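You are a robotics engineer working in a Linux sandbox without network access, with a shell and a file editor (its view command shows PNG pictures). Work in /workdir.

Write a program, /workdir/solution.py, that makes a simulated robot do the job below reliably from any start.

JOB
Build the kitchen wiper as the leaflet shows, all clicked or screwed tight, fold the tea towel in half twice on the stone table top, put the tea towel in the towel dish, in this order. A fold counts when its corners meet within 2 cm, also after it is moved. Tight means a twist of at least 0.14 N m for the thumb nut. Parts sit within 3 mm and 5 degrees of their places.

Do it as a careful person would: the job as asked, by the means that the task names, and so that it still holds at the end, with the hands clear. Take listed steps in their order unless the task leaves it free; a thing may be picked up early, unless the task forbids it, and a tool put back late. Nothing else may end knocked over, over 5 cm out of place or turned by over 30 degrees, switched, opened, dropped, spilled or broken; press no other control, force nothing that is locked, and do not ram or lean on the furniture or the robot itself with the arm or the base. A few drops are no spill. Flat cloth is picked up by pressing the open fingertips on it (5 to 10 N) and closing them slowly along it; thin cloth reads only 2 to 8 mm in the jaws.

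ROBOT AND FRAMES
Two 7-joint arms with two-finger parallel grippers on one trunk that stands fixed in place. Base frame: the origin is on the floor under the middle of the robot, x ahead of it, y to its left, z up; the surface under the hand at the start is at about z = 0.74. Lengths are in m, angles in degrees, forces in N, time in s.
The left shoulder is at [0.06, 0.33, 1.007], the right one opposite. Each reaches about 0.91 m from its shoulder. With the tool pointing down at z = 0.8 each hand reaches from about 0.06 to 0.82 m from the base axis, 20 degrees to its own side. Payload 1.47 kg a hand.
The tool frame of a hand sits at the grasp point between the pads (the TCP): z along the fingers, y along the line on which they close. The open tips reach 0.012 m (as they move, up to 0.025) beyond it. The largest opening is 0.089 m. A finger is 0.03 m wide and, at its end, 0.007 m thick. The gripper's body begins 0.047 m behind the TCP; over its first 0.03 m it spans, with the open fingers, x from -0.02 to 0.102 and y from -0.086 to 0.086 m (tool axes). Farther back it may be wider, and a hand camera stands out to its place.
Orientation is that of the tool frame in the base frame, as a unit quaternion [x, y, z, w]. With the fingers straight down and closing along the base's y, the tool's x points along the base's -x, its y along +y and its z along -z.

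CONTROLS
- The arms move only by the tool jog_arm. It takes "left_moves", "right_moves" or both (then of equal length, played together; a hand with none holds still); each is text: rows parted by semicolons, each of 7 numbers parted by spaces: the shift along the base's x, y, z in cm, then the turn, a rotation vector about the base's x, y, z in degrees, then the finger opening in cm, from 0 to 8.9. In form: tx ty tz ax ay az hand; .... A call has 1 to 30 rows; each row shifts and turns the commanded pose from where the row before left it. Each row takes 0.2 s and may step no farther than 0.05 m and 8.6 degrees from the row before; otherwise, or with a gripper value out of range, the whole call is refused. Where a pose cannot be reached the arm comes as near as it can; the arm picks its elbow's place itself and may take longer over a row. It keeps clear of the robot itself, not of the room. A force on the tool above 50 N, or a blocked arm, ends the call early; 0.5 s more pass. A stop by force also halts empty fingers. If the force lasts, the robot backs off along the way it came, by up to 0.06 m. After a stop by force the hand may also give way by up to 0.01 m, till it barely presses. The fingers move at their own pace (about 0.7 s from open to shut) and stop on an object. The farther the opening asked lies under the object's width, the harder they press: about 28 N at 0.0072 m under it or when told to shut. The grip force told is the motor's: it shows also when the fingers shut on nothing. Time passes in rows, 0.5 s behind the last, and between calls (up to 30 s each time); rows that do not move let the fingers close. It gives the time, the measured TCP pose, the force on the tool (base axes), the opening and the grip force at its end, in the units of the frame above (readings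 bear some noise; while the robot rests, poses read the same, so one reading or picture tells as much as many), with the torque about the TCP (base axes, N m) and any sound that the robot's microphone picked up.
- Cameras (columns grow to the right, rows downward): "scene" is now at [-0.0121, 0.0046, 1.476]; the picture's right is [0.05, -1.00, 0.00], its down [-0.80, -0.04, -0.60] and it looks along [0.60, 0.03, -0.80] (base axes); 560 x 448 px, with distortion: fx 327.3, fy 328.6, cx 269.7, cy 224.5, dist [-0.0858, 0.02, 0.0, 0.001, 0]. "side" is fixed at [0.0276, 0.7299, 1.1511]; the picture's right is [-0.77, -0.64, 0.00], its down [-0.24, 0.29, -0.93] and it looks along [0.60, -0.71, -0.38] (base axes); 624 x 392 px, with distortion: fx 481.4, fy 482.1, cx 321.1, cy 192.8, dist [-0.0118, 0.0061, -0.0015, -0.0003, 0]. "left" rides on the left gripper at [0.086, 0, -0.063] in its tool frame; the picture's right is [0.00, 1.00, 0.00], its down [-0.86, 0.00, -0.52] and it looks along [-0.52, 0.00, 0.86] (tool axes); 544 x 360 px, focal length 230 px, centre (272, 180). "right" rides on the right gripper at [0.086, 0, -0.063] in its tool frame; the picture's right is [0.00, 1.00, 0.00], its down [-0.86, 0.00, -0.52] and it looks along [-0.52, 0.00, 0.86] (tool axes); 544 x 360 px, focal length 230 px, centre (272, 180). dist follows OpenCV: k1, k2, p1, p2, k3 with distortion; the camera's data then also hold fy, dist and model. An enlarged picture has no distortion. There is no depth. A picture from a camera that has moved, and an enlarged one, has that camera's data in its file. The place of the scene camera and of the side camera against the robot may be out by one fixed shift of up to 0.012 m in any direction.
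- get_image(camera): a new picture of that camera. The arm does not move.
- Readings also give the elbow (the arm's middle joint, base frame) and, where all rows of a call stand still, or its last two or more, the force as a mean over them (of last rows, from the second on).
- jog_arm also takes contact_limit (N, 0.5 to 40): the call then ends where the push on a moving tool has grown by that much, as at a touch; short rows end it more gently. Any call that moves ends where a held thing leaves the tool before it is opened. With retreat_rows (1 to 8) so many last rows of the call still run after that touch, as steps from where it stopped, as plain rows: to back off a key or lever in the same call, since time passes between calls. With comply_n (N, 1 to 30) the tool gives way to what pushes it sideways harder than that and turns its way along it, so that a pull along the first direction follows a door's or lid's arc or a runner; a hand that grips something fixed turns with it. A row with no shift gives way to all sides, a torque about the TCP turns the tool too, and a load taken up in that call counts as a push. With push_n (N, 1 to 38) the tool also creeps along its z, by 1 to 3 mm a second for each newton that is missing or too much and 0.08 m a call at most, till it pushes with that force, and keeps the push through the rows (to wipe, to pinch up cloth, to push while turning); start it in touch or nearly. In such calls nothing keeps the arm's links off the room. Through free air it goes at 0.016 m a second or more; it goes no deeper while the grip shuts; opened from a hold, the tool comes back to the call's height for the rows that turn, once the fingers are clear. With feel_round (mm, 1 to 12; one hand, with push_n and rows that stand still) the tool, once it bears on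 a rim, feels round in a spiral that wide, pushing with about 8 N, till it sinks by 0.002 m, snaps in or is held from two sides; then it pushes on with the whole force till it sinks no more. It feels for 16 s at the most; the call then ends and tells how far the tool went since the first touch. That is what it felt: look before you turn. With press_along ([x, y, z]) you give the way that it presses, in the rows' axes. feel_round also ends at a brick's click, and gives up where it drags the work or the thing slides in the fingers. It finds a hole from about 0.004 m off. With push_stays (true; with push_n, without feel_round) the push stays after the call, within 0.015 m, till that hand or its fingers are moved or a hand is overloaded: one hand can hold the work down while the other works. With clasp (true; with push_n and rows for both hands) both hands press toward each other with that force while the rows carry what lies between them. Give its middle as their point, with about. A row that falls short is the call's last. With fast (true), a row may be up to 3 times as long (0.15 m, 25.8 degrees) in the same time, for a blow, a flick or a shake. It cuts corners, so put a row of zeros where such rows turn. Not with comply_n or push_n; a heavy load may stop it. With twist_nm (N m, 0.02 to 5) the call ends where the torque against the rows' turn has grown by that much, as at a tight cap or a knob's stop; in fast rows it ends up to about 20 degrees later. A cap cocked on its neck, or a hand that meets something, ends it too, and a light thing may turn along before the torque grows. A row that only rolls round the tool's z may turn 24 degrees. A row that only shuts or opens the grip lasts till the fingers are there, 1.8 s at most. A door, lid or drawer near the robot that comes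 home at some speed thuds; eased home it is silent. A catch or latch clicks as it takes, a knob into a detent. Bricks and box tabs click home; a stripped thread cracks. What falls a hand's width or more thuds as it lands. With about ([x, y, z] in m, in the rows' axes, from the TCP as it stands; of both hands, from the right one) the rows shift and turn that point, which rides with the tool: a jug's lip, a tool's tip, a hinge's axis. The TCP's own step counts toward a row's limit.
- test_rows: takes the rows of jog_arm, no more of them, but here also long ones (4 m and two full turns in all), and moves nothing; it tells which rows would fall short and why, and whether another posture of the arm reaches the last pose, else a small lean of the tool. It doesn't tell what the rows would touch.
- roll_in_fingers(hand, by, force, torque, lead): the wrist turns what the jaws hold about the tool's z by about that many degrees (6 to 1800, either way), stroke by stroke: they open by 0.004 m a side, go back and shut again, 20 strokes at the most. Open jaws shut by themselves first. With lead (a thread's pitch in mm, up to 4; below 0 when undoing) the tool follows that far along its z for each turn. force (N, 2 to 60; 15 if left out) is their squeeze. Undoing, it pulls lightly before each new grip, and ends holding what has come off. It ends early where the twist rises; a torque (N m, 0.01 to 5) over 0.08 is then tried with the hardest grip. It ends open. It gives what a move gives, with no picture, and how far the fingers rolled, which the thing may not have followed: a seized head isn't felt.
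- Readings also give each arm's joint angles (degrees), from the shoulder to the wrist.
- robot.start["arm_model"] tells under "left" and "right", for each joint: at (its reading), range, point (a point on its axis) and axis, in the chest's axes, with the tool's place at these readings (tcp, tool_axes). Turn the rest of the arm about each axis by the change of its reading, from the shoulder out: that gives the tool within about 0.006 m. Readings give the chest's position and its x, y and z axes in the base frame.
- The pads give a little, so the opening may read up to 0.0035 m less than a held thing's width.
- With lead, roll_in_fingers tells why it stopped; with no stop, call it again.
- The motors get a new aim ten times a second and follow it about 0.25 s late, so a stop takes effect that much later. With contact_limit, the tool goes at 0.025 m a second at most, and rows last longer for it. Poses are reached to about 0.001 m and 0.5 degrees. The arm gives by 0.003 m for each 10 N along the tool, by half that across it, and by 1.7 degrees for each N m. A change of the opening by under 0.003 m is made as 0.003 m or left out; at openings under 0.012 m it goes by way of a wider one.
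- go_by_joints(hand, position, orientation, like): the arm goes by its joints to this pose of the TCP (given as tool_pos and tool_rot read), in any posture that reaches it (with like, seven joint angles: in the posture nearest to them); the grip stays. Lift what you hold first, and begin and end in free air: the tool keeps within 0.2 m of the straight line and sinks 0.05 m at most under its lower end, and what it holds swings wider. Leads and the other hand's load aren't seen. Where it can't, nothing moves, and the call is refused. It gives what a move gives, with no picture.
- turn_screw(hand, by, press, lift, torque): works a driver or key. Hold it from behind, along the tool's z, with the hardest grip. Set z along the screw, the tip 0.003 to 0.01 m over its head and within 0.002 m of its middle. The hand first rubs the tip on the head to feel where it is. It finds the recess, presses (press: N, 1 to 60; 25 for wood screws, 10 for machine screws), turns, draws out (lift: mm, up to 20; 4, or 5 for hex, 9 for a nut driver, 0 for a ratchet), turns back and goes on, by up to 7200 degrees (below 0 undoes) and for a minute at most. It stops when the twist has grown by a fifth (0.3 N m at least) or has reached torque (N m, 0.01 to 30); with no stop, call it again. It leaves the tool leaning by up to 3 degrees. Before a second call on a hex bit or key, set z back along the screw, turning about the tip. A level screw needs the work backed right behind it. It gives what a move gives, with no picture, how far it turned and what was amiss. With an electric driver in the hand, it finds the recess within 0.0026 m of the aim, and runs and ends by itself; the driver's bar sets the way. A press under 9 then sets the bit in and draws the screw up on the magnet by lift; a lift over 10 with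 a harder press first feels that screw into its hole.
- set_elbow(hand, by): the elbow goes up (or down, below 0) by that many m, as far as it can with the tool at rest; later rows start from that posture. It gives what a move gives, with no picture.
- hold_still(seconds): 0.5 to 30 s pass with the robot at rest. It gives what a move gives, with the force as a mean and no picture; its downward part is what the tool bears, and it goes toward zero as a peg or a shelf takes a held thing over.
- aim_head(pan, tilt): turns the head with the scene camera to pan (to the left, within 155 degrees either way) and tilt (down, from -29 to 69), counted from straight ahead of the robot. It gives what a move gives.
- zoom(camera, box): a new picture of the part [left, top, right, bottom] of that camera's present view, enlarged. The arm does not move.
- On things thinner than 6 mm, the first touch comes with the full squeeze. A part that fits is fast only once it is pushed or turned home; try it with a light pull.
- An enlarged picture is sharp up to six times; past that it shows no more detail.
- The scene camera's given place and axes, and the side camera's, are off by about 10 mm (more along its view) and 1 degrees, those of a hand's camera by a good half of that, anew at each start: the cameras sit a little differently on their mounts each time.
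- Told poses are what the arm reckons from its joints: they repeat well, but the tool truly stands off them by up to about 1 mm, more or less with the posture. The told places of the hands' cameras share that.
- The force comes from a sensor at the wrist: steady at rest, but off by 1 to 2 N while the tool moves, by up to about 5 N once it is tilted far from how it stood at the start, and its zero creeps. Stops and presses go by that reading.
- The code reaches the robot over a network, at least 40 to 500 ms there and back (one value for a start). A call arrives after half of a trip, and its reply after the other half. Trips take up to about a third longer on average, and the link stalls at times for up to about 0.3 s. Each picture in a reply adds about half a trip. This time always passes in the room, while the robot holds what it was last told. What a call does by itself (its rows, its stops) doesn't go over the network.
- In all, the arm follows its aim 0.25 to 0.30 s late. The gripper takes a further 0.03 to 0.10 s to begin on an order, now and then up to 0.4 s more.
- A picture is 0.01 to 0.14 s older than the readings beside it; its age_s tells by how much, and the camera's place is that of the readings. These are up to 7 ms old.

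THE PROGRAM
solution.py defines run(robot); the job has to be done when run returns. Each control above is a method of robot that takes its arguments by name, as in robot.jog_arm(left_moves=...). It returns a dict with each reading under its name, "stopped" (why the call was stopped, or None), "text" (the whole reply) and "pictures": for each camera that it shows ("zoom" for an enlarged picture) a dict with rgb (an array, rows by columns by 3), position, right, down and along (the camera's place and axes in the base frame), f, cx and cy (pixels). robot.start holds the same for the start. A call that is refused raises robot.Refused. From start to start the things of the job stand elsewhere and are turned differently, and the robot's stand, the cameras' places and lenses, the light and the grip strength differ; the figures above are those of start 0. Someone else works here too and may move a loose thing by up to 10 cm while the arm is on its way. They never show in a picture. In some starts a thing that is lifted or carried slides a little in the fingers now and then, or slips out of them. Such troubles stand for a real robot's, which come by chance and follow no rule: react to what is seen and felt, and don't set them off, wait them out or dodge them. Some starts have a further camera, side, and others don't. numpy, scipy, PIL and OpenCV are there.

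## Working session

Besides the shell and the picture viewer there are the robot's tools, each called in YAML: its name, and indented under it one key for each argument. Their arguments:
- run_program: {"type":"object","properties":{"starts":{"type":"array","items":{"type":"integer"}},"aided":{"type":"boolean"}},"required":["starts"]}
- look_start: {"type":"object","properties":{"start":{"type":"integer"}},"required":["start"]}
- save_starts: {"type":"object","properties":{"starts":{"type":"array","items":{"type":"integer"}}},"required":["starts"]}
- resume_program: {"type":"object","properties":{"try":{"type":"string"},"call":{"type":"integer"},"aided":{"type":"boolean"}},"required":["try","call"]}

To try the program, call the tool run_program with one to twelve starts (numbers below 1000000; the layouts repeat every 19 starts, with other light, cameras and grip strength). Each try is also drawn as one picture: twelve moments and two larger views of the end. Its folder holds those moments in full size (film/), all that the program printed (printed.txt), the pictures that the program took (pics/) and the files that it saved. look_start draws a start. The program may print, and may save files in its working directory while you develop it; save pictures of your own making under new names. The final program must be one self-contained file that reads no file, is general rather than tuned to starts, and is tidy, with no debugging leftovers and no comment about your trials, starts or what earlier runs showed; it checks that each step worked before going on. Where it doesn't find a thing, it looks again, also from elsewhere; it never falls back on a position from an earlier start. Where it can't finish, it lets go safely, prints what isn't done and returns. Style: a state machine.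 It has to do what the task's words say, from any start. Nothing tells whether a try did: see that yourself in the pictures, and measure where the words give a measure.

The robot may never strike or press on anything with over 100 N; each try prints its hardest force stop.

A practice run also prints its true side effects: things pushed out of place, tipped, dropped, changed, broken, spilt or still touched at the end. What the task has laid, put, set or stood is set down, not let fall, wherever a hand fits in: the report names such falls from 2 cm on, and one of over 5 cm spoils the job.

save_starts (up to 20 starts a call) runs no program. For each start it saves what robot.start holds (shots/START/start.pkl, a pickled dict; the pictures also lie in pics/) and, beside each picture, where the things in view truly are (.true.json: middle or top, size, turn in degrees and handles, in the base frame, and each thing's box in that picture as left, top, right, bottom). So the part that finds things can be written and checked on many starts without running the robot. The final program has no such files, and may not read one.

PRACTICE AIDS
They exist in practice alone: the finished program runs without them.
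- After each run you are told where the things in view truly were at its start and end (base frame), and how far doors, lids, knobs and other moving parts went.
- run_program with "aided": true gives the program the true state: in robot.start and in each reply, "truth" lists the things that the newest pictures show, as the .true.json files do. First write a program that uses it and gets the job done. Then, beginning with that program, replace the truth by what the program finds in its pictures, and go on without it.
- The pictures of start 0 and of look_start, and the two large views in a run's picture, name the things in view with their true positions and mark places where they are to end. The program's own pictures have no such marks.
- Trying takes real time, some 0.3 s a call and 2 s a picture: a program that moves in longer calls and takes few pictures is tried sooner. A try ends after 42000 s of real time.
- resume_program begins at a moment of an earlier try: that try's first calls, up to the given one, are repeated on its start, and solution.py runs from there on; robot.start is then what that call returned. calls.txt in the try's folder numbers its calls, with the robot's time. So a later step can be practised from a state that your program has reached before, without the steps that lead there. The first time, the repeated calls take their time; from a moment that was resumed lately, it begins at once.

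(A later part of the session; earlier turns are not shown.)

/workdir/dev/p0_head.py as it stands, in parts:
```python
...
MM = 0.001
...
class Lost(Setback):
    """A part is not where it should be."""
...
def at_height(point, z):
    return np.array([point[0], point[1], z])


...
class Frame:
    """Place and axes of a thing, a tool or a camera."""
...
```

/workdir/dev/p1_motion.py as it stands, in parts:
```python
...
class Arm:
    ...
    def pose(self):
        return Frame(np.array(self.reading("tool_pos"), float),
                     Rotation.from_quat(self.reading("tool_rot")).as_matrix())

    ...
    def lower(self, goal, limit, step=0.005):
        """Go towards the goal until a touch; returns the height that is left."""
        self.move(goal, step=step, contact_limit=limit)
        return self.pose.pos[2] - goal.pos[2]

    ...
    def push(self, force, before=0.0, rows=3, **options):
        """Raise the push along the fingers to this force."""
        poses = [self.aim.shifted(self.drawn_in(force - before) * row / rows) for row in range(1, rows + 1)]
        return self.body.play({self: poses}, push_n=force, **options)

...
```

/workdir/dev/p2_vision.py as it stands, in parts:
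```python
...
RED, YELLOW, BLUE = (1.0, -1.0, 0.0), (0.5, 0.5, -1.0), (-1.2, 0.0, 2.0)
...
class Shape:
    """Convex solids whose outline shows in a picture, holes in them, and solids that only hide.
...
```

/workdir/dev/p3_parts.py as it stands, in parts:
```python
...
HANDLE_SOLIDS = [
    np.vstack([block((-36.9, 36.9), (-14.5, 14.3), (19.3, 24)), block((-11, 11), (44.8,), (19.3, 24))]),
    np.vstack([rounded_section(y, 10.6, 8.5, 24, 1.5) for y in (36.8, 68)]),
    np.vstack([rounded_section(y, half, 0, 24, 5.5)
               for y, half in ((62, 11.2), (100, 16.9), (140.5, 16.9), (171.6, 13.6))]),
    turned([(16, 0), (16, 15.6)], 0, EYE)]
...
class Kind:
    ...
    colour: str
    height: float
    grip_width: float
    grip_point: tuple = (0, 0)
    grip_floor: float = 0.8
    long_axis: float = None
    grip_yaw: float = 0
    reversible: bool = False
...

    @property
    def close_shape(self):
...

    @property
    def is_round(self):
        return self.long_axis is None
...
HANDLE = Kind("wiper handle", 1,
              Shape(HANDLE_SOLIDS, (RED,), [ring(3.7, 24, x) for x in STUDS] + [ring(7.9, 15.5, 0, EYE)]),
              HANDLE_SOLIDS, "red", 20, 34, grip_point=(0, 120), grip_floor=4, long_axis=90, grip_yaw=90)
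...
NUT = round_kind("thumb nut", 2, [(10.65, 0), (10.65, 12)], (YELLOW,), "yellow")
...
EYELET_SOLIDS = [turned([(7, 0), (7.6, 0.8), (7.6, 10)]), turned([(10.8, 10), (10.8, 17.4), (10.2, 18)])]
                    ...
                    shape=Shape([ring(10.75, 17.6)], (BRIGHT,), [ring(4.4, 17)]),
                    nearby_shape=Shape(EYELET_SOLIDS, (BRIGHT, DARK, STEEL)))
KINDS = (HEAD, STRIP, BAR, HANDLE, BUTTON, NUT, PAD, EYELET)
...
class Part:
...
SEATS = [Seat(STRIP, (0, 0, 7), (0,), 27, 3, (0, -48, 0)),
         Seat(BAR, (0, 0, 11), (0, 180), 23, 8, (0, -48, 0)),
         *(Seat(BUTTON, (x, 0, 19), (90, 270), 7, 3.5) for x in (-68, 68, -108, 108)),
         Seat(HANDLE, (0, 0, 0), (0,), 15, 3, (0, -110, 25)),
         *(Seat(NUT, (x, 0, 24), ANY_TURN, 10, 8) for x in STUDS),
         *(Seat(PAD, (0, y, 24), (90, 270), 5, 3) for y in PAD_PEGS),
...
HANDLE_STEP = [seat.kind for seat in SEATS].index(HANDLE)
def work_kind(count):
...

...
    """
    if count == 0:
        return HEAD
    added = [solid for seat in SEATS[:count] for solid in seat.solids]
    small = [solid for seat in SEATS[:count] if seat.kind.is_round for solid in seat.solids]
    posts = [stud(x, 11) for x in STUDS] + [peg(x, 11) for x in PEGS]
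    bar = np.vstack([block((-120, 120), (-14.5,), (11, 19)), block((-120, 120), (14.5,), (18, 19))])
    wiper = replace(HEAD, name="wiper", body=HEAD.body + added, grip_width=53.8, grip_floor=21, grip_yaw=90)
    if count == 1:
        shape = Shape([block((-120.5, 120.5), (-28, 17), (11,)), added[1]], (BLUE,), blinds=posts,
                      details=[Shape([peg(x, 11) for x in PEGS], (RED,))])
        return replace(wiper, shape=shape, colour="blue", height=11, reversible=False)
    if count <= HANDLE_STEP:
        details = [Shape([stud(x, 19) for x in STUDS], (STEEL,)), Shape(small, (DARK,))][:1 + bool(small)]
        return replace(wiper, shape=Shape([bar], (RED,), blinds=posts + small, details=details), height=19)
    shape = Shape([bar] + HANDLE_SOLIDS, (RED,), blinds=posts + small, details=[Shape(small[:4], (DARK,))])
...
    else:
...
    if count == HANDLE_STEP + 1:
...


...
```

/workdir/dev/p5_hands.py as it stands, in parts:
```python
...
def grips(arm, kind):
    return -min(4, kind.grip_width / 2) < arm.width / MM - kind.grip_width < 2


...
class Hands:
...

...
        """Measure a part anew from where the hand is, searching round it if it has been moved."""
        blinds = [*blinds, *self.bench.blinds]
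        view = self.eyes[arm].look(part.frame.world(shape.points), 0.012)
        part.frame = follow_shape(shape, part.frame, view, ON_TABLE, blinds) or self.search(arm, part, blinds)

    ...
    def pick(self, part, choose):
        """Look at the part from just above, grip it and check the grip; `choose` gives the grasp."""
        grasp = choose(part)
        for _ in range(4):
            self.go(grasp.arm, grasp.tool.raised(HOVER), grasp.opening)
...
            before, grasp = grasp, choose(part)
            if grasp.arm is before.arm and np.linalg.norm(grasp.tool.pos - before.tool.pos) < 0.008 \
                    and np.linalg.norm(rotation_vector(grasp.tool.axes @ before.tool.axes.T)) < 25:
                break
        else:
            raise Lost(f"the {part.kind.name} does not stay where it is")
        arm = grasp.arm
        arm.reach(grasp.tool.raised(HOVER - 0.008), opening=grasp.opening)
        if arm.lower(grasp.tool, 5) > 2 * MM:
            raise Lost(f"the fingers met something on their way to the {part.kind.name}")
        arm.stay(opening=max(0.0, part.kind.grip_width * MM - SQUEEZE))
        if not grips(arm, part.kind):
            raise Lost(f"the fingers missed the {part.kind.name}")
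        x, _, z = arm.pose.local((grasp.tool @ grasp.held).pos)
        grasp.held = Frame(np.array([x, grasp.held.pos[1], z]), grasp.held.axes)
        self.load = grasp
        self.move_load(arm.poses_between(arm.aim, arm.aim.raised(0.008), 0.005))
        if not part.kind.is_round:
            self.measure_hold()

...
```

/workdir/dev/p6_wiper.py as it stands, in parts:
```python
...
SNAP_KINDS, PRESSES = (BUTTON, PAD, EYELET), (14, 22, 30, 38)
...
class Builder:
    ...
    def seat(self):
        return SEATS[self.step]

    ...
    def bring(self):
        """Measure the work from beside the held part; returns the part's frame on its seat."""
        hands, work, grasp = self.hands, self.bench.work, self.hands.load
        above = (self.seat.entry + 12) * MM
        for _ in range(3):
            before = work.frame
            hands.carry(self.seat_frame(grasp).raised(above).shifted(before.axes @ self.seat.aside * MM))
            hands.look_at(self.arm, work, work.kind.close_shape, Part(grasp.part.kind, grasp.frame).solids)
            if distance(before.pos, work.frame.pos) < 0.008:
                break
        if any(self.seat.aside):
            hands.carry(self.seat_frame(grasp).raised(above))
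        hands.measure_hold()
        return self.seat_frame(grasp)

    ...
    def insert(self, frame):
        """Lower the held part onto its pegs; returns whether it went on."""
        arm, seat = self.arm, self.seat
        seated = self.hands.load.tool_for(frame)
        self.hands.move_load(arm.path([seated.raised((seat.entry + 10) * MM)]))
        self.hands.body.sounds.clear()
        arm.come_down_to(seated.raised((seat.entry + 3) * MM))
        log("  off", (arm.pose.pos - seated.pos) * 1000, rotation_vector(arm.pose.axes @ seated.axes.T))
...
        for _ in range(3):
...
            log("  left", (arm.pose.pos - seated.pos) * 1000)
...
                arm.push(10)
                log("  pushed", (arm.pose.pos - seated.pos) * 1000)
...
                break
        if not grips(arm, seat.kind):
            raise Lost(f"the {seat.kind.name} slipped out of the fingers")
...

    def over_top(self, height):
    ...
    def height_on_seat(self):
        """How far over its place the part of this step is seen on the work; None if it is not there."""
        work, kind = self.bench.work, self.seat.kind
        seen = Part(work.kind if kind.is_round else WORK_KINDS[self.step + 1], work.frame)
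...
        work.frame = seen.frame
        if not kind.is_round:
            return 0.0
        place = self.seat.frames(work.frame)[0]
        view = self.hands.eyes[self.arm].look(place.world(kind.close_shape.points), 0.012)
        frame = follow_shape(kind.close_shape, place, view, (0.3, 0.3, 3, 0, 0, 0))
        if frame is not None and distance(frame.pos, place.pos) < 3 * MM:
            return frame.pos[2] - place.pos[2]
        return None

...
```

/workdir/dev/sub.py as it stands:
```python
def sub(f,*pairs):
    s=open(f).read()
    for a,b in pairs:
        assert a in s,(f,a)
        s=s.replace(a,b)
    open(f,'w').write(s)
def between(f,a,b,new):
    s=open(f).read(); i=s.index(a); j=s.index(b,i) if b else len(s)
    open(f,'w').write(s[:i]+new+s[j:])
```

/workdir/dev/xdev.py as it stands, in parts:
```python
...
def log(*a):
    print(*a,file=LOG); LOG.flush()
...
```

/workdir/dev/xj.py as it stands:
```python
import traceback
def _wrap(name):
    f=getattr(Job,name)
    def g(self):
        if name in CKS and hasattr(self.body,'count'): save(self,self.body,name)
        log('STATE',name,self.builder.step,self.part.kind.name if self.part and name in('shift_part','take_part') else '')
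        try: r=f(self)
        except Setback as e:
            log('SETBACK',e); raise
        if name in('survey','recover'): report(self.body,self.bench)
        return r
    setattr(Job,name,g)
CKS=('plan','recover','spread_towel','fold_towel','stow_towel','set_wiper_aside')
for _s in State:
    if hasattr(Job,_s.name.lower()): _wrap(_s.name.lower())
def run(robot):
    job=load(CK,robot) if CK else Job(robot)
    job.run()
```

View /workdir/pics/m.png

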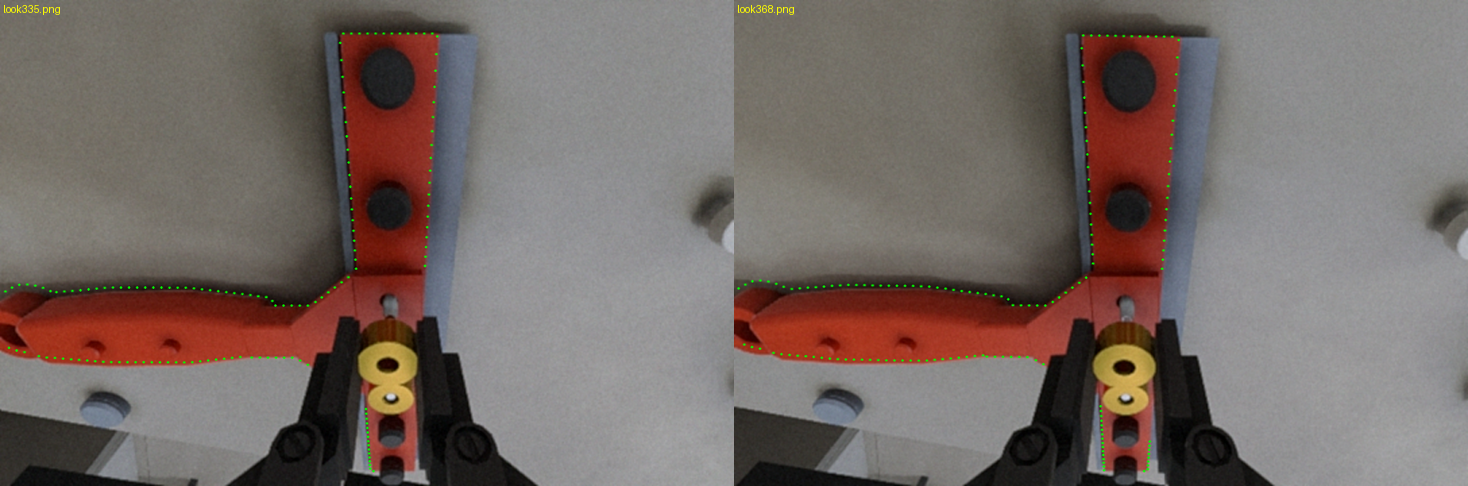

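```bash
cd /workdir/dev; python3 - <<'E'
from sub import *
sub('p3_parts.py',
("    shaded_shape: Shape = None\n","    nearby_shape: Shape = None\n"),
('''        """Its look in the shade of the hand."""
        return self.shaded_shape or self.shape''','''        """What to look for from close by, in the shade of the hand."""
        return self.nearby_shape or self.shape'''),
("shaded_shape=Shape(EYELET_SOLIDS","nearby_shape=Shape(EYELET_SOLIDS"),
("""    if count == HANDLE_STEP + 1:
        return replace(wiper, shape=shape, height=20, long_axis=90, grip_floor=26, reversible=False)
    return replace(HANDLE, name="wiper", body=wiper.body, shape=shape)
""","""    if count < len(SEATS) and SEATS[count].kind is NUT:
        nearby = Shape([bar], (RED,), blinds=posts + small + HANDLE_SOLIDS, details=shape.details)
    else:
        nearby = Shape(HANDLE_SOLIDS, (RED,), blinds=[bar] + small)
    if count == HANDLE_STEP + 1:
        return replace(wiper, shape=shape, nearby_shape=nearby, height=20, long_axis=90, grip_floor=26, reversible=False)
    return replace(HANDLE, name="wiper", body=wiper.body, shape=shape, nearby_shape=nearby)
"""),
('''    """The wiper after so many steps, known by the outline of its uppermost long part."""''',
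'''    """The wiper after so many steps, known by the outline of its uppermost long parts.

    The handle has some play on its studs, so from close by only the part that bears the next seat counts.
    """'''))
sub('p5_hands.py',("""    def look_at(self, arm, part, blinds=()):""","""    def look_at(self, arm, part, shape, blinds=()):"""),
("""        shape, blinds = part.kind.shape, [*blinds, *self.bench.blinds]""","""        blinds = [*blinds, *self.bench.blinds]"""),
("self.look_at(grasp.arm, part)","self.look_at(grasp.arm, part, part.kind.shape if part.kind.is_round else part.kind.close_shape)"))
sub('p6_wiper.py',("hands.look_at(self.arm, work, Part(","hands.look_at(self.arm, work, work.kind.close_shape, Part("),
("self.hands.look_at(self.arm, seen)","self.hands.look_at(self.arm, seen, seen.kind.close_shape if kind.is_round else seen.kind.shape)"),
("""        arm.lower(Frame(at_height(arm.aim.pos, seated.pos[2] - MM), arm.aim.axes), 5, 0.002)
        log("  left", (arm.pose.pos - seated.pos) * 1000)
        if seat.kind in SNAP_KINDS or arm.pose.pos[2] - seated.pos[2] > seat.rest * MM:
            arm.push(10)
            log("  pushed", (arm.pose.pos - seated.pos) * 1000)
        if not grips(arm, seat.kind):
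            raise Lost(f"the {seat.kind.name} slipped out of the fingers")
        return arm.pose.pos[2] - seated.pos[2] < seat.rest * MM
""","""        bottom = Frame(at_height(arm.aim.pos, seated.pos[2] - MM), arm.aim.axes)
        for _ in range(3):
            touch = arm.lower(bottom, 5, 0.002) - MM
            log("  left", (arm.pose.pos - seated.pos) * 1000)
            if seat.kind in SNAP_KINDS or touch > seat.rest * MM:
                arm.push(10)
                log("  pushed", (arm.pose.pos - seated.pos) * 1000)
            left = arm.pose.pos[2] - seated.pos[2]
            if left < seat.rest * MM or touch - left < 4 * MM:
                break
        if not grips(arm, seat.kind):
            raise Lost(f"the {seat.kind.name} slipped out of the fingers")
        return left < seat.rest * MM
"""))
E
./mk.sh xdev.py xj.py
```

```text
(no output)
```

run_program:
  starts: [0,1,4,5,6,9,10,11,12,14,15,17]
  aided: true

```text
start 0: the program ran to its end; ended at 669 s after 400 calls; force stops 0; side effects: none; picture: runs/025_start0/film.png
truly, at the start (base frame, m): wiper head middle [0.528, 0.066, 0.757], turned -94.0 degrees; rubber strip middle [0.434, 0.007, 0.746], turned -94.0 degrees; clamp bar middle [0.619, 0.106, 0.744], turned -87.0 degrees; wiper handle middle [0.509, 0.285, 0.754], turned -90.0 degrees; black button middle [0.369, 0.381, 0.745], turned -173.0 degrees; black button middle [0.664, 0.275, 0.745], turned 106.0 degrees; black button middle [0.707, 0.175, 0.745], turned 51.0 degrees; black button middle [0.523, 0.363, 0.745], turned 169.0 degrees; thumb nut middle [0.752, 0.057, 0.746], turned -149.0 degrees; thumb nut middle [0.64, 0.366, 0.746], turned -103.0 degrees; grip pad middle [0.424, 0.201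, 0.745], turned 94.0 degrees; grip pad middle [0.356, 0.295, 0.745], turned 170.0 degrees; hanging eyelet middle [0.541, 0.407, 0.749], turned 43.0 degrees; tea towel middle [0.564, -0.167, 0.753], its own corners [[0.527, -0.095, 0.741], [0.486, -0.145, 0.741], [0.627, -0.311, 0.741], [0.654, -0.108, 0.741]], 36% lying open; stone table top top [0.69, -0.05, 0.74], turned -90.0 degrees; towel dish top [0.526, -0.503, 0.744], turned -99.0 degrees
truly, at the end (base frame, m): wiper head middle [0.519, 0.144, 0.757], turned -57.0 degrees; rubber strip middle [0.516, 0.141, 0.753], turned -56.0 degrees; clamp bar middle [0.519, 0.143, 0.755], turned -57.0 degrees; wiper handle middle [0.598, 0.195, 0.755], turned -57.0 degrees; black button middle [0.578, 0.053, 0.765], turned 150.0 degrees; black button middle [0.557, 0.087, 0.765], turned 90.0 degrees; black button middle [0.482, 0.201, 0.765], turned 54.0 degrees; black button middle [0.46, 0.234, 0.765], turned 162.0 degrees; thumb nut middle [0.653, 0.099, 0.746], turned -156.0 degrees; thumb nut middle [0.506, 0.164, 0.77], turned -122.0 degrees; grip pad middle [0.424, 0.201, 0.745], turned 94.0 degrees; grip pad middle [0.356, 0.295, 0.745], turned 170.0 degrees; hanging eyelet middle [0.541, 0.407, 0.749], turned 43.0 degrees; tea towel middle [0.564, -0.167, 0.753], its own corners [[0.527, -0.095, 0.741], [0.486, -0.145, 0.741], [0.627, -0.311, 0.741], [0.654, -0.108, 0.741]], 36% lying open; stone table top top [0.69, -0.05, 0.74], turned -90.0 degrees; towel dish top [0.526, -0.503, 0.744], turned -99.0 degrees
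Setback in FIT_PART: the thumb nut does not sit well in the fingers.
Setback in MOVE_WORK: the wiper does not sit well in the fingers.
Setback in RECOVER: there is no free spot for the wiper.
Setback in MOVE_WORK: the wiper does not sit well in the fingers.
Setback in RECOVER: there is no free spot for the wiper.
Setback in MOVE_WORK: the wiper does not sit well in the fingers.
Setback in RECOVER: there is no free spot for the wiper.
GIVE_UP

start 1: the program ran to its end; ended at 923 s after 539 calls; force stops 0; side effects: wiper handle is still touched; picture: runs/025_start1/film.png
truly, at the start (base frame, m): wiper head middle [0.579, 0.058, 0.757], turned -89.0 degrees; rubber strip middle [0.491, 0.081, 0.746], turned -91.0 degrees; clamp bar middle [0.764, 0.086, 0.744], turned 93.0 degrees; wiper handle middle [0.609, 0.285, 0.754], turned -90.0 degrees; black button middle [0.568, 0.351, 0.745], turned 80.0 degrees; black button middle [0.687, 0.191, 0.745], turned -49.0 degrees; black button middle [0.67, 0.437, 0.745], turned 49.0 degrees; black button middle [0.529, 0.427, 0.745], turned -136.0 degrees; thumb nut middle [0.712, -0.081, 0.746], turned -93.0 degrees; thumb nut middle [0.577, 0.416, 0.746], turned -127.0 degrees; grip pad middle [0.761, 0.407, 0.745], turned -36.0 degrees; grip pad middle [0.67, 0.031, 0.745], turned -132.0 degrees; hanging eyelet middle [0.651, 0.11, 0.749], turned -34.0 degrees; tea towel middle [0.695, -0.185, 0.755], its own corners [[0.647, -0.084, 0.741], [0.615, -0.155, 0.741], [0.759, -0.336, 0.741], [0.816, -0.156, 0.741]], 41% lying open; stone table top top [0.79, -0.05, 0.74], turned -90.0 degrees; towel dish top [0.683, -0.496, 0.744], turned -88.0 degrees
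truly, at the end (base frame, m): wiper head middle [0.583, 0.193, 0.758], turned 34.0 degrees; rubber strip middle [0.582, 0.197, 0.753], turned -146.0 degrees; clamp bar middle [0.584, 0.193, 0.756], turned -146.0 degrees; wiper handle middle [0.639, 0.117, 0.76], turned -144.0 degrees; black button middle [0.527, 0.155, 0.766], turned -177.0 degrees; black button middle [0.64, 0.231, 0.766], turned 56.0 degrees; black button middle [0.494, 0.133, 0.766], turned 143.0 degrees; black button middle [0.673, 0.254, 0.766], turned -63.0 degrees; thumb nut middle [0.712, -0.081, 0.746], turned -93.0 degrees; thumb nut middle [0.603, 0.207, 0.771], turned -123.0 degrees; grip pad middle [0.761, 0.407, 0.745], turned -36.0 degrees; grip pad middle [0.735, 0.052, 0.745], turned -169.0 degrees; hanging eyelet middle [0.678, 0.126, 0.749], turned -8.0 degrees; tea towel middle [0.695, -0.185, 0.755], its own corners [[0.647, -0.084, 0.741], [0.615, -0.155, 0.741], [0.759, -0.336, 0.741], [0.816, -0.156, 0.741]], 41% lying open; stone table top top [0.79, -0.05, 0.74], turned -90.0 degrees; towel dish top [0.683, -0.496, 0.744], turned -88.0 degrees
Setback in TAKE_PART: the fingers missed the black button.
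Setback in CHECK_PART: the wiper is no longer where it was.
Setback in CHECK_PART: the wiper is no longer where it was.
Setback in MOVE_WORK: the wiper does not sit well in the fingers.
Setback in RECOVER: there is no free spot for the wiper.
Setback in MOVE_WORK: the wiper does not sit well in the fingers.
Setback in RECOVER: there is no free spot for the wiper.
Setback in MOVE_WORK: the wiper does not sit well in the fingers.
Setback in RECOVER: there is no free spot for the wiper.
Setback in MOVE_WORK: the wiper does not sit well in the fingers.
GIVE_UP

start 4: the program ran to its end; ended at 969 s after 557 calls; force stops 0; side effects: none; picture: runs/025_start4/film.png
truly, at the start (base frame, m): wiper head middle [0.558, 0.114, 0.757], turned -83.0 degrees; rubber strip middle [0.426, 0.118, 0.746], turned -89.0 degrees; clamp bar middle [0.715, 0.243, 0.744], turned 83.0 degrees; wiper handle middle [0.553, 0.381, 0.754], turned -79.0 degrees; black button middle [0.571, 0.474, 0.745], turned 122.0 degrees; black button middle [0.578, 0.556, 0.745], turned 140.0 degrees; black button middle [0.473, 0.282, 0.745], turned -49.0 degrees; black button middle [0.816, 0.242, 0.745], turned 91.0 degrees; thumb nut middle [0.778, 0.163, 0.746], turned 134.0 degrees; thumb nut middle [0.641, 0.158, 0.746], turned -105.0 degrees; grip pad middle [0.721, 0.058, 0.745], turned 46.0 degrees; grip pad middle [0.641, -0.015, 0.745], turned 100.0 degrees; hanging eyelet middle [0.531, 0.555, 0.749], turned 177.0 degrees; tea towel middle [0.654, -0.125, 0.755], its own corners [[0.601, -0.039, 0.741], [0.57, -0.086, 0.741], [0.709, -0.267, 0.741], [0.703, -0.141, 0.759]], 38% lying open; stone table top top [0.74, 0.0, 0.74], turned -90.0 degrees; towel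 dish top [0.697, -0.456, 0.744], turned -106.0 degrees
truly, at the end (base frame, m): wiper head middle [0.468, 0.173, 0.757], turned -75.0 degrees; rubber strip middle [0.465, 0.172, 0.753], turned -75.0 degrees; clamp bar middle [0.469, 0.173, 0.755], turned 105.0 degrees; wiper handle middle [0.558, 0.198, 0.755], turned -75.0 degrees; black button middle [0.485, 0.107, 0.765], turned 87.0 degrees; black button middle [0.441, 0.277, 0.765], turned 115.0 degrees; black button middle [0.451, 0.239, 0.765], turned -45.0 degrees; black button middle [0.496, 0.069, 0.765], turned 76.0 degrees; thumb nut middle [0.474, 0.15, 0.77], turned 120.0 degrees; thumb nut middle [0.462, 0.196, 0.77], turned -101.0 degrees; grip pad middle [0.566, 0.2, 0.769], turned 51.0 degrees; grip pad middle [0.641, -0.015, 0.745], turned 100.0 degrees; hanging eyelet middle [0.531, 0.555, 0.749], turned 177.0 degrees; tea towel middle [0.654, -0.125, 0.755], its own corners [[0.601, -0.041, 0.741], [0.57, -0.086, 0.741], [0.709, -0.267, 0.741], [0.703, -0.141, 0.759]], 38% lying open; stone table top top [0.74, 0.0, 0.74], turned -90.0 degrees; towel dish top [0.697, -0.456, 0.744], turned -106.0 degrees
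Setback in SHIFT_PART: no hand can get at the grip pad.
Setback in SHIFT_PART: no hand can get at the grip pad.
Setback in SHIFT_PART: no hand can get at the grip pad.
Setback in SHIFT_PART: no hand can get at the grip pad.
Setback in SHIFT_PART: no hand can get at the grip pad.
Setback in SHIFT_PART: no hand can get at the grip pad.
Setback in SHIFT_PART: no hand can get at the grip pad.
GIVE_UP

start 5: the program ran to its end; ended at 811 s after 507 calls; force stops 0; side effects: none; picture: runs/025_start5/film.png
truly, at the start (base frame, m): wiper head middle [0.446, 0.073, 0.757], turned -94.0 degrees; rubber strip middle [0.345, -0.047, 0.746], turned -75.0 degrees; clamp bar middle [0.598, 0.036, 0.744], turned -81.0 degrees; wiper handle middle [0.428, 0.288, 0.754], turned -88.0 degrees; black button middle [0.367, 0.421, 0.745], turned -46.0 degrees; black button middle [0.341, 0.124, 0.745], turned -37.0 degrees; black button middle [0.694, 0.105, 0.745], turned -165.0 degrees; black button middle [0.59, 0.402, 0.745], turned 100.0 degrees; thumb nut middle [0.66, 0.146, 0.746], turned -90.0 degrees; thumb nut middle [0.637, 0.356, 0.746], turned -6.0 degrees; grip pad middle [0.51, 0.056, 0.745], turned 51.0 degrees; grip pad middle [0.68, 0.033, 0.745], turned -161.0 degrees; hanging eyelet middle [0.55, 0.412, 0.749], turned 122.0 degrees; tea towel middle [0.612, -0.17, 0.754], its own corners [[0.564, -0.081, 0.741], [0.553, -0.192, 0.744], [0.633, -0.351, 0.741], [0.732, -0.162, 0.741]], 42% lying open; stone table top top [0.64, -0.05, 0.74], turned -90.0 degrees; towel dish top [0.6, -0.483, 0.744], turned -89.0 degrees
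truly, at the end (base frame, m): wiper head middle [0.419, 0.114, 0.757], turned -79.0 degrees; rubber strip middle [0.414, 0.112, 0.753], turned -79.0 degrees; clamp bar middle [0.418, 0.113, 0.755], turned -79.0 degrees; wiper handle middle [0.51, 0.132, 0.755], turned -78.0 degrees; black button middle [0.398, 0.22, 0.765], turned -64.0 degrees; black button middle [0.406, 0.18, 0.765], turned -6.0 degrees; black button middle [0.432, 0.047, 0.765], turned 136.0 degrees; black button middle [0.44, 0.008, 0.765], turned 91.0 degrees; thumb nut middle [0.414, 0.137, 0.77], turned -97.0 degrees; thumb nut middle [0.423, 0.09, 0.77], turned -40.0 degrees; grip pad middle [0.518, 0.133, 0.769], turned 63.0 degrees; grip pad middle [0.553, 0.141, 0.769], turned -80.0 degrees; hanging eyelet middle [0.6, 0.15, 0.756], turned 90.0 degrees; tea towel middle [0.612, -0.17, 0.754], its own corners [[0.564, -0.081, 0.741], [0.553, -0.192, 0.744], [0.633, -0.351, 0.741], [0.732, -0.162, 0.741]], 42% lying open; stone table top top [0.64, -0.05, 0.74], turned -90.0 degrees; towel dish top [0.6, -0.483, 0.744], turned -89.0 degrees
Setback in FIT_PART: the clamp bar slipped out of the fingers.
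Setback in FIT_PART: the thumb nut slipped out of the fingers.
DONE

start 6: the program ran to its end; ended at 711 s after 458 calls; force stops 0; side effects: none; picture: runs/025_start6/film.png
truly, at the start (base frame, m): wiper head middle [0.381, 0.098, 0.757], turned 94.0 degrees; rubber strip middle [0.311, 0.15, 0.746], turned -90.0 degrees; clamp bar middle [0.536, 0.048, 0.744], turned 89.0 degrees; wiper handle middle [0.462, 0.379, 0.754], turned -92.0 degrees; black button middle [0.578, 0.269, 0.745], turned -177.0 degrees; black button middle [0.315, 0.471, 0.745], turned 37.0 degrees; black button middle [0.312, 0.308, 0.745], turned 93.0 degrees; black button middle [0.659, 0.348, 0.745], turned -73.0 degrees; thumb nut middle [0.661, 0.491, 0.746], turned 47.0 degrees; thumb nut middle [0.298, 0.386, 0.746], turned -62.0 degrees; grip pad middle [0.251, 0.221, 0.745], turned -22.0 degrees; grip pad middle [0.521, 0.232, 0.745], turned 87.0 degrees; hanging eyelet middle [0.622, 0.299, 0.749], turned 33.0 degrees; tea towel middle [0.495, -0.135, 0.755], its own corners [[0.447, -0.034, 0.741], [0.415, -0.105, 0.741], [0.559, -0.286, 0.741], [0.616, -0.106, 0.741]], 41% lying open; stone table top top [0.59, 0.0, 0.74], turned -90.0 degrees; towel dish top [0.483, -0.445, 0.744], turned -84.0 degrees
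truly, at the end (base frame, m): wiper head middle [0.386, 0.099, 0.757], turned 97.0 degrees; rubber strip middle [0.382, 0.098, 0.753], turned -83.0 degrees; clamp bar middle [0.386, 0.099, 0.755], turned 97.0 degrees; wiper handle middle [0.478, 0.111, 0.755], turned -82.0 degrees; black button middle [0.394, 0.031, 0.765], turned 150.0 degrees; black button middle [0.399, -0.008, 0.765], turned -37.0 degrees; black button middle [0.377, 0.166, 0.765], turned 77.0 degrees; black button middle [0.372, 0.206, 0.765], turned -127.0 degrees; thumb nut middle [0.389, 0.075, 0.77], turned -5.0 degrees; thumb nut middle [0.383, 0.123, 0.77], turned -99.0 degrees; grip pad middle [0.522, 0.117, 0.769], turned -14.0 degrees; grip pad middle [0.486, 0.112, 0.769], turned 74.0 degrees; hanging eyelet middle [0.57, 0.124, 0.756], turned 20.0 degrees; tea towel middle [0.495, -0.135, 0.755], its own corners [[0.447, -0.034, 0.741], [0.415, -0.105, 0.741], [0.559, -0.286, 0.741], [0.616, -0.106, 0.741]], 41% lying open; stone table top top [0.59, 0.0, 0.74], turned -90.0 degrees; towel dish top [0.483, -0.445, 0.744], turned -84.0 degrees
DONE

start 9: the program ran to its end; ended at 900 s after 462 calls; force stops 0; side effects: none; picture: runs/025_start9/film.png
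truly, at the start (base frame, m): wiper head middle [0.526, -0.05, 0.757], turned -93.0 degrees; rubber strip middle [0.461, 0.0, 0.746], turned -90.0 degrees; clamp bar middle [0.763, -0.115, 0.744], turned 22.0 degrees; wiper handle middle [0.52, 0.289, 0.754], turned 19.0 degrees; black button middle [0.421, 0.147, 0.745], turned 153.0 degrees; black button middle [0.415, 0.192, 0.745], turned 102.0 degrees; black button middle [0.601, -0.056, 0.745], turned 106.0 degrees; black button middle [0.637, 0.082, 0.745], turned -97.0 degrees; thumb nut middle [0.741, 0.029, 0.746], turned 137.0 degrees; thumb nut middle [0.398, 0.056, 0.746], turned -14.0 degrees; grip pad middle [0.701, 0.247, 0.745], turned 154.0 degrees; grip pad middle [0.641, -0.012, 0.745], turned 147.0 degrees; hanging eyelet middle [0.761, 0.23, 0.749], turned 116.0 degrees; tea towel middle [0.645, -0.285, 0.755], its own corners [[0.597, -0.184, 0.741], [0.565, -0.255, 0.741], [0.709, -0.436, 0.741], [0.766, -0.257, 0.741]], 41% lying open; stone table top top [0.74, -0.15, 0.74], turned -90.0 degrees; towel dish top [0.63, -0.602, 0.744], turned -74.0 degrees
truly, at the end (base frame, m): wiper head middle [0.54, 0.133, 0.757], turned -155.0 degrees; rubber strip middle [0.541, 0.129, 0.753], turned 25.0 degrees; clamp bar middle [0.54, 0.132, 0.755], turned -156.0 degrees; wiper handle middle [0.501, 0.218, 0.755], turned 25.0 degrees; black button middle [0.442, 0.088, 0.765], turned 80.0 degrees; black button middle [0.638, 0.177, 0.765], turned 37.0 degrees; black button middle [0.478, 0.104, 0.765], turned 40.0 degrees; black button middle [0.602, 0.161, 0.765], turned -162.0 degrees; thumb nut middle [0.562, 0.143, 0.77], turned 150.0 degrees; thumb nut middle [0.518, 0.123, 0.77],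 turned 15.0 degrees; grip pad middle [0.497, 0.226, 0.769], turned 162.0 degrees; grip pad middle [0.482, 0.258, 0.769], turned 163.0 degrees; hanging eyelet middle [0.462, 0.302, 0.756], turned 116.0 degrees; tea towel middle [0.645, -0.285, 0.755], its own corners [[0.597, -0.184, 0.741], [0.565, -0.255, 0.741], [0.709, -0.436, 0.741], [0.766, -0.257, 0.741]], 41% lying open; stone table top top [0.74, -0.15, 0.74], turned -90.0 degrees; towel dish top [0.63, -0.602, 0.744], turned -74.0 degrees
DONE

start 10: the program ran to its end; ended at 750 s after 494 calls; force stops 0; side effects: wiper button1 is still touched; picture: runs/025_start10/film.png
truly, at the start (base frame, m): wiper head middle [0.513, 0.099, 0.757], turned -86.0 degrees; rubber strip middle [0.376, 0.106, 0.746], turned -89.0 degrees; clamp bar middle [0.668, 0.029, 0.744], turned -108.0 degrees; wiper handle middle [0.509, 0.285, 0.754], turned -90.0 degrees; black button middle [0.52, 0.471, 0.745], turned 99.0 degrees; black button middle [0.583, 0.459, 0.745], turned 0.0 degrees; black button middle [0.445, 0.032, 0.745], turned -175.0 degrees; black button middle [0.51, 0.407, 0.745], turned 103.0 degrees; thumb nut middle [0.668, 0.264, 0.746], turned -76.0 degrees; thumb nut middle [0.651, 0.314, 0.746], turned -127.0 degrees; grip pad middle [0.582, 0.124, 0.745], turned 150.0 degrees; grip pad middle [0.571, 0.046, 0.745], turned -111.0 degrees; hanging eyelet middle [0.599, 0.179, 0.749], turned 153.0 degrees; tea towel middle [0.607, -0.177, 0.757], its own corners [[0.568, -0.083, 0.741], [0.537, -0.146, 0.744], [0.67, -0.309, 0.741], [0.725, -0.161, 0.741]], 33% lying open; stone table top top [0.69, -0.05, 0.74], turned -90.0 degrees; towel dish top [0.664, -0.504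, 0.744], turned -104.0 degrees
truly, at the end (base frame, m): wiper head middle [0.516, 0.097, 0.757], turned -87.0 degrees; rubber strip middle [0.52, 0.097, 0.753], turned 93.0 degrees; clamp bar middle [0.516, 0.098, 0.755], turned -87.0 degrees; wiper handle middle [0.509, 0.285, 0.754], turned -90.0 degrees; black button middle [0.513, 0.204, 0.791], turned -39.0 degrees; black button middle [0.522, -0.011, 0.765], turned -47.0 degrees; black button middle [0.519, 0.029, 0.765], turned -172.0 degrees; black button middle [0.512, 0.165, 0.765], turned 77.0 degrees; thumb nut middle [0.668, 0.264, 0.746], turned -76.0 degrees; thumb nut middle [0.651, 0.314, 0.746], turned -127.0 degrees; grip pad middle [0.582, 0.124, 0.745], turned 150.0 degrees; grip pad middle [0.571, 0.046, 0.745], turned -111.0 degrees; hanging eyelet middle [0.599, 0.179, 0.749], turned 153.0 degrees; tea towel middle [0.607, -0.177, 0.757], its own corners [[0.568, -0.083, 0.741], [0.537, -0.146, 0.744], [0.67, -0.309, 0.741], [0.725, -0.161, 0.741]], 33% lying open; stone table top top [0.69, -0.05, 0.74], turned -90.0 degrees; towel dish top [0.664, -0.504, 0.744], turned -104.0 degrees
Setback in FIT_PART: the black button slipped out of the fingers.
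Setback in FIT_PART: the black button does not go on.
Setback in FIT_PART: the black button does not go on.
Setback in FIT_PART: the black button does not go on.
Setback in FIT_PART: the black button does not go on.
Setback in FIT_PART: the black button does not go on.
Setback in FIT_PART: the black button does not go on.
GIVE_UP

start 11: the program ran to its end; ended at 837 s after 537 calls; force stops 0; side effects: none; picture: runs/025_start11/film.png
truly, at the start (base frame, m): wiper head middle [0.376, 0.017, 0.757], turned -92.0 degrees; rubber strip middle [0.296, 0.163, 0.746], turned -101.0 degrees; clamp bar middle [0.604, 0.166, 0.744], turned -65.0 degrees; wiper handle middle [0.409, 0.383, 0.754], turned -101.0 degrees; black button middle [0.472, 0.532, 0.745], turned -167.0 degrees; black button middle [0.414, 0.467, 0.745], turned -115.0 degrees; black button middle [0.511, 0.061, 0.745], turned -73.0 degrees; black button middle [0.492, 0.16, 0.745], turned -23.0 degrees; thumb nut middle [0.636, 0.345, 0.746], turned -17.0 degrees; thumb nut middle [0.599, 0.395, 0.746], turned 157.0 degrees; grip pad middle [0.46, -0.01, 0.745], turned -85.0 degrees; grip pad middle [0.466, 0.115, 0.745], turned -112.0 degrees; hanging eyelet middle [0.39, 0.168, 0.749], turned 163.0 degrees; tea towel middle [0.507, -0.131, 0.755], its own corners [[0.47, -0.039, 0.741], [0.431, -0.129, 0.744], [0.569, -0.274, 0.741], [0.628, -0.093, 0.741]], 38% lying open; stone table top top [0.59, 0.0, 0.74], turned -90.0 degrees; towel dish top [0.476, -0.46, 0.744], turned -110.0 degrees
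truly, at the end (base frame, m): wiper head middle [0.408, 0.07, 0.757], turned -18.0 degrees; rubber strip middle [0.41, 0.074, 0.753], turned 162.0 degrees; clamp bar middle [0.408, 0.07, 0.755], turned -18.0 degrees; wiper handle middle [0.382, -0.02, 0.755], turned 164.0 degrees; black button middle [0.305, 0.104, 0.765], turned -141.0 degrees; black button middle [0.511, 0.037, 0.765], turned -120.0 degrees; black button middle [0.473, 0.049, 0.765], turned -11.0 degrees; black button middle [0.343, 0.091, 0.765], turned 42.0 degrees; thumb nut middle [0.431, 0.063, 0.77], turned -38.0 degrees; thumb nut middle [0.385, 0.078, 0.77], turned 120.0 degrees; grip pad middle [0.379, -0.028, 0.769], turned -101.0 degrees; grip pad middle [0.369, -0.062, 0.769], turned -128.0 degrees; hanging eyelet middle [0.356, -0.108, 0.756], turned 131.0 degrees; tea towel middle [0.507, -0.131, 0.755], its own corners [[0.468, -0.04, 0.741], [0.432, -0.129, 0.744], [0.569, -0.274, 0.741], [0.628, -0.093, 0.741]], 38% lying open; stone table top top [0.59, 0.0, 0.74], turned -90.0 degrees; towel dish top [0.476, -0.46, 0.744], turned -110.0 degrees
DONE

start 12: the program ran to its end; ended at 705 s after 461 calls; force stops 0; side effects: none; picture: runs/025_start12/film.png
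truly, at the start (base frame, m): wiper head middle [0.472, -0.028, 0.757], turned -91.0 degrees; rubber strip middle [0.385, -0.005, 0.746], turned -87.0 degrees; clamp bar middle [0.578, 0.091, 0.744], turned -97.0 degrees; wiper handle middle [0.505, 0.287, 0.754], turned -87.0 degrees; black button middle [0.535, 0.357, 0.745], turned 157.0 degrees; black button middle [0.457, 0.438, 0.745], turned 96.0 degrees; black button middle [0.365, 0.194, 0.745], turned -179.0 degrees; black button middle [0.441, 0.4, 0.745], turned 10.0 degrees; thumb nut middle [0.765, 0.315, 0.746], turned -172.0 degrees; thumb nut middle [0.54, 0.397, 0.746], turned -106.0 degrees; grip pad middle [0.667, 0.0, 0.745], turned 113.0 degrees; grip pad middle [0.731, 0.224, 0.745], turned -150.0 degrees; hanging eyelet middle [0.665, 0.274, 0.749], turned 126.0 degrees; tea towel middle [0.583, -0.149, 0.756], its own corners [[0.557, -0.076, 0.741], [0.534, -0.114, 0.769], [0.641, -0.301, 0.741], [0.683, -0.105, 0.741]], 37% lying open; stone table top top [0.69, -0.05, 0.74], turned -90.0 degrees; towel dish top [0.555, -0.493, 0.744], turned -86.0 degrees
truly, at the end (base frame, m): wiper head middle [0.448, 0.116, 0.757], turned -67.0 degrees; rubber strip middle [0.444, 0.115, 0.753], turned -67.0 degrees; clamp bar middle [0.448, 0.115, 0.755], turned -66.0 degrees; wiper handle middle [0.533, 0.152, 0.755], turned -66.0 degrees; black button middle [0.475, 0.053, 0.765], turned 129.0 degrees; black button middle [0.491, 0.017, 0.765], turned 59.0 degrees; black button middle [0.421, 0.178, 0.765], turned -165.0 degrees; black button middle [0.405, 0.215, 0.765], turned -6.0 degrees; thumb nut middle [0.457, 0.094, 0.77], turned 179.0 degrees; thumb nut middle [0.438, 0.138, 0.77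], turned -126.0 degrees; grip pad middle [0.574, 0.17, 0.769], turned 127.0 degrees; grip pad middle [0.541, 0.156, 0.769], turned -155.0 degrees; hanging eyelet middle [0.618, 0.19, 0.756], turned 118.0 degrees; tea towel middle [0.583, -0.149, 0.756], its own corners [[0.556, -0.076, 0.741], [0.534, -0.114, 0.769], [0.641, -0.301, 0.741], [0.683, -0.105, 0.741]], 37% lying open; stone table top top [0.69, -0.05, 0.74], turned -90.0 degrees; towel dish top [0.555, -0.493, 0.744], turned -86.0 degrees
DONE

start 14: the program ran to its end; ended at 307 s after 141 calls; force stops 0; side effects: none; picture: runs/025_start14/film.png
truly, at the start (base frame, m): wiper head middle [0.782, 0.277, 0.757], turned -88.0 degrees; rubber strip middle [0.465, 0.025, 0.746], turned 105.0 degrees; clamp bar middle [0.723, 0.192, 0.744], turned -90.0 degrees; wiper handle middle [0.591, 0.414, 0.754], turned -81.0 degrees; black button middle [0.625, 0.271, 0.745], turned 41.0 degrees; black button middle [0.422, 0.289, 0.745], turned 121.0 degrees; black button middle [0.679, 0.501, 0.745], turned -62.0 degrees; black button middle [0.666, 0.099, 0.745], turned -141.0 degrees; thumb nut middle [0.569, 0.546, 0.746], turned 12.0 degrees; thumb nut middle [0.63, 0.199, 0.746], turned -63.0 degrees; grip pad middle [0.525, 0.201, 0.745], turned -157.0 degrees; grip pad middle [0.575, 0.278, 0.745], turned -162.0 degrees; hanging eyelet middle [0.51, 0.271, 0.749], turned -108.0 degrees; tea towel middle [0.645, -0.085, 0.755], its own corners [[0.597, 0.016, 0.741], [0.565, -0.055, 0.741], [0.709, -0.236, 0.741], [0.766, -0.057, 0.741]], 41% lying open; stone table top top [0.74, 0.05, 0.74], turned -90.0 degrees; towel dish top [0.616, -0.408, 0.744], turned -95.0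 degrees
truly, at the end (base frame, m): wiper head middle [0.782, 0.277, 0.757], turned -88.0 degrees; rubber strip middle [0.465, 0.025, 0.746], turned 105.0 degrees; clamp bar middle [0.723, 0.192, 0.744], turned -90.0 degrees; wiper handle middle [0.591, 0.414, 0.754], turned -81.0 degrees; black button middle [0.625, 0.271, 0.745], turned 41.0 degrees; black button middle [0.422, 0.289, 0.745], turned 121.0 degrees; black button middle [0.679, 0.501, 0.745], turned -62.0 degrees; black button middle [0.666, 0.099, 0.745], turned -141.0 degrees; thumb nut middle [0.569, 0.546, 0.746], turned 12.0 degrees; thumb nut middle [0.63, 0.199, 0.746], turned -63.0 degrees; grip pad middle [0.525, 0.201, 0.745], turned -157.0 degrees; grip pad middle [0.575, 0.278, 0.745], turned -162.0 degrees; hanging eyelet middle [0.51, 0.271, 0.749], turned -108.0 degrees; tea towel middle [0.645, -0.085, 0.755], its own corners [[0.597, 0.016, 0.741], [0.565, -0.055, 0.741], [0.709, -0.236, 0.741], [0.766, -0.057, 0.741]], 41% lying open; stone table top top [0.74, 0.05, 0.74], turned -90.0 degrees; towel dish top [0.616, -0.408, 0.744], turned -95.0 degrees
Setback in MOVE_WORK: no hand can get at the wiper head.
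Setback in MOVE_WORK: no hand can get at the wiper head.
Setback in MOVE_WORK: no hand can get at the wiper head.
Setback in MOVE_WORK: no hand can get at the wiper head.
Setback in MOVE_WORK: no hand can get at the wiper head.
Setback in MOVE_WORK: no hand can get at the wiper head.
Setback in MOVE_WORK: no hand can get at the wiper head.
GIVE_UP

start 15: the program ran to its end; ended at 822 s after 495 calls; force stops 0; side effects: none; picture: runs/025_start15/film.png
truly, at the start (base frame, m): wiper head middle [0.697, 0.095, 0.757], turned 99.0 degrees; rubber strip middle [0.371, 0.091, 0.746], turned -99.0 degrees; clamp bar middle [0.576, 0.107, 0.744], turned -86.0 degrees; wiper handle middle [0.459, 0.368, 0.754], turned -81.0 degrees; black button middle [0.315, 0.318, 0.745], turned -3.0 degrees; black button middle [0.357, 0.273, 0.745], turned 80.0 degrees; black button middle [0.686, 0.329, 0.745], turned -122.0 degrees; black button middle [0.451, 0.449, 0.745], turned -37.0 degrees; thumb nut middle [0.721, 0.253, 0.746], turned 43.0 degrees; thumb nut middle [0.611, 0.485, 0.746], turned 117.0 degrees; grip pad middle [0.506, 0.207, 0.745], turned 86.0 degrees; grip pad middle [0.467, 0.0, 0.745], turned 9.0 degrees; hanging eyelet middle [0.608, 0.271, 0.749], turned -113.0 degrees; tea towel middle [0.555, -0.108, 0.754], its own corners [[0.509, -0.024, 0.741], [0.474, -0.07, 0.741], [0.613, -0.257, 0.741], [0.673, -0.074, 0.741]], 40% lying open; stone table top top [0.64, 0.0, 0.74], turned -90.0 degrees; towel dish top [0.515, -0.453, 0.744], turned -107.0 degrees
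truly, at the end (base frame, m): wiper head middle [0.471, 0.145, 0.757], turned 105.0 degrees; rubber strip middle [0.467, 0.144, 0.753], turned -75.0 degrees; clamp bar middle [0.471, 0.145, 0.755], turned -75.0 degrees; wiper handle middle [0.561, 0.171, 0.755], turned -74.0 degrees; black button middle [0.489, 0.079, 0.765], turned -27.0 degrees; black button middle [0.453, 0.21, 0.765], turned 75.0 degrees; black button middle [0.442, 0.249, 0.765], turned -106.0 degrees; black button middle [0.5, 0.041, 0.765], turned -83.0 degrees; thumb nut middle [0.465, 0.168, 0.77], turned -23.0 degrees; thumb nut middle [0.477, 0.122, 0.77], turned 77.0 degrees; grip pad middle [0.568, 0.174, 0.769], turned 73.0 degrees; grip pad middle [0.467, 0.0, 0.745], turned 9.0 degrees; hanging eyelet middle [0.608, 0.271, 0.749], turned -113.0 degrees; tea towel middle [0.555, -0.108, 0.754], its own corners [[0.509, -0.024, 0.741], [0.474, -0.07, 0.741], [0.613, -0.257, 0.741], [0.673, -0.074, 0.741]], 40% lying open; stone table top top [0.64, 0.0, 0.74], turned -90.0 degrees; towel dish top [0.515, -0.453, 0.744], turned -107.0 degrees
Setback in SHIFT_PART: no hand can get at the grip pad.
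Setback in SHIFT_PART: no hand can get at the grip pad.
Setback in SHIFT_PART: no hand can get at the grip pad.
Setback in SHIFT_PART: no hand can get at the grip pad.
Setback in SHIFT_PART: no hand can get at the grip pad.
Setback in SHIFT_PART: no hand can get at the grip pad.
Setback in SHIFT_PART: no hand can get at the grip pad.
GIVE_UP

start 17: the program ran to its end; ended at 1021 s after 642 calls; force stops 0; side effects: none; picture: runs/025_start17/film.png
truly, at the start (base frame, m): wiper head middle [0.533, 0.084, 0.757], turned -95.0 degrees; rubber strip middle [0.441, 0.094, 0.746], turned -89.0 degrees; clamp bar middle [0.703, 0.062, 0.744], turned -114.0 degrees; wiper handle middle [0.553, 0.305, 0.754], turned -82.0 degrees; black button middle [0.712, 0.372, 0.745], turned -157.0 degrees; black button middle [0.762, 0.218, 0.745], turned 35.0 degrees; black button middle [0.821, 0.209, 0.745], turned 80.0 degrees; black button middle [0.826, 0.156, 0.745], turned 148.0 degrees; thumb nut middle [0.822, 0.274, 0.746], turned -89.0 degrees; thumb nut middle [0.413, 0.293, 0.746], turned 79.0 degrees; grip pad middle [0.398, 0.244, 0.745], turned -171.0 degrees; grip pad middle [0.864, -0.004, 0.745], turned 90.0 degrees; hanging eyelet middle [0.718, 0.208, 0.749], turned -105.0 degrees; tea towel middle [0.623, -0.177, 0.756], its own corners [[0.587, -0.095, 0.741], [0.547, -0.157, 0.755], [0.71, -0.285, 0.741], [0.751, -0.141, 0.741]], 36% lying open; stone table top top [0.74, -0.05, 0.74], turned -90.0 degrees; towel dish top [0.659, -0.486, 0.744], turned -77.0 degrees
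truly, at the end (base frame, m): wiper head middle [0.54, 0.161, 0.757], turned -166.0 degrees; rubber strip middle [0.54, 0.157, 0.753], turned 14.0 degrees; clamp bar middle [0.539, 0.162, 0.755], turned -166.0 degrees; wiper handle middle [0.517, 0.253, 0.755], turned 14.0 degrees; black button middle [0.606, 0.177, 0.765], turned 108.0 degrees; black button middle [0.474, 0.145, 0.765], turned -62.0 degrees; black button middle [0.645, 0.187, 0.765], turned 3.0 degrees; black button middle [0.435, 0.136, 0.765], turned 51.0 degrees; thumb nut middle [0.563, 0.167, 0.77], turned -98.0 degrees; thumb nut middle [0.517, 0.156, 0.77], turned 69.0 degrees; grip pad middle [0.515, 0.261, 0.769], turned -166.0 degrees; grip pad middle [0.864, -0.004, 0.745], turned 90.0 degrees; hanging eyelet middle [0.718, 0.208, 0.749], turned -105.0 degrees; tea towel middle [0.623, -0.177, 0.756], its own corners [[0.587, -0.095, 0.741], [0.547, -0.157, 0.755], [0.71, -0.285, 0.741], [0.751, -0.141, 0.741]], 36% lying open; stone table top top [0.74, -0.05, 0.74], turned -90.0 degrees; towel dish top [0.659, -0.486, 0.744], turned -77.0 degrees
Setback in PLAN: a grip pad is missing.
Setback in SHIFT_PART: no hand can get at the grip pad.
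Setback in FIND_ON_WORK: a grip pad is missing.
Setback in FIND_ON_WORK: a grip pad is missing.
Setback in FIND_ON_WORK: a grip pad is missing.
Setback in FIND_ON_WORK: a grip pad is missing.
Setback in FIND_ON_WORK: a grip pad is missing.
GIVE_UP
```

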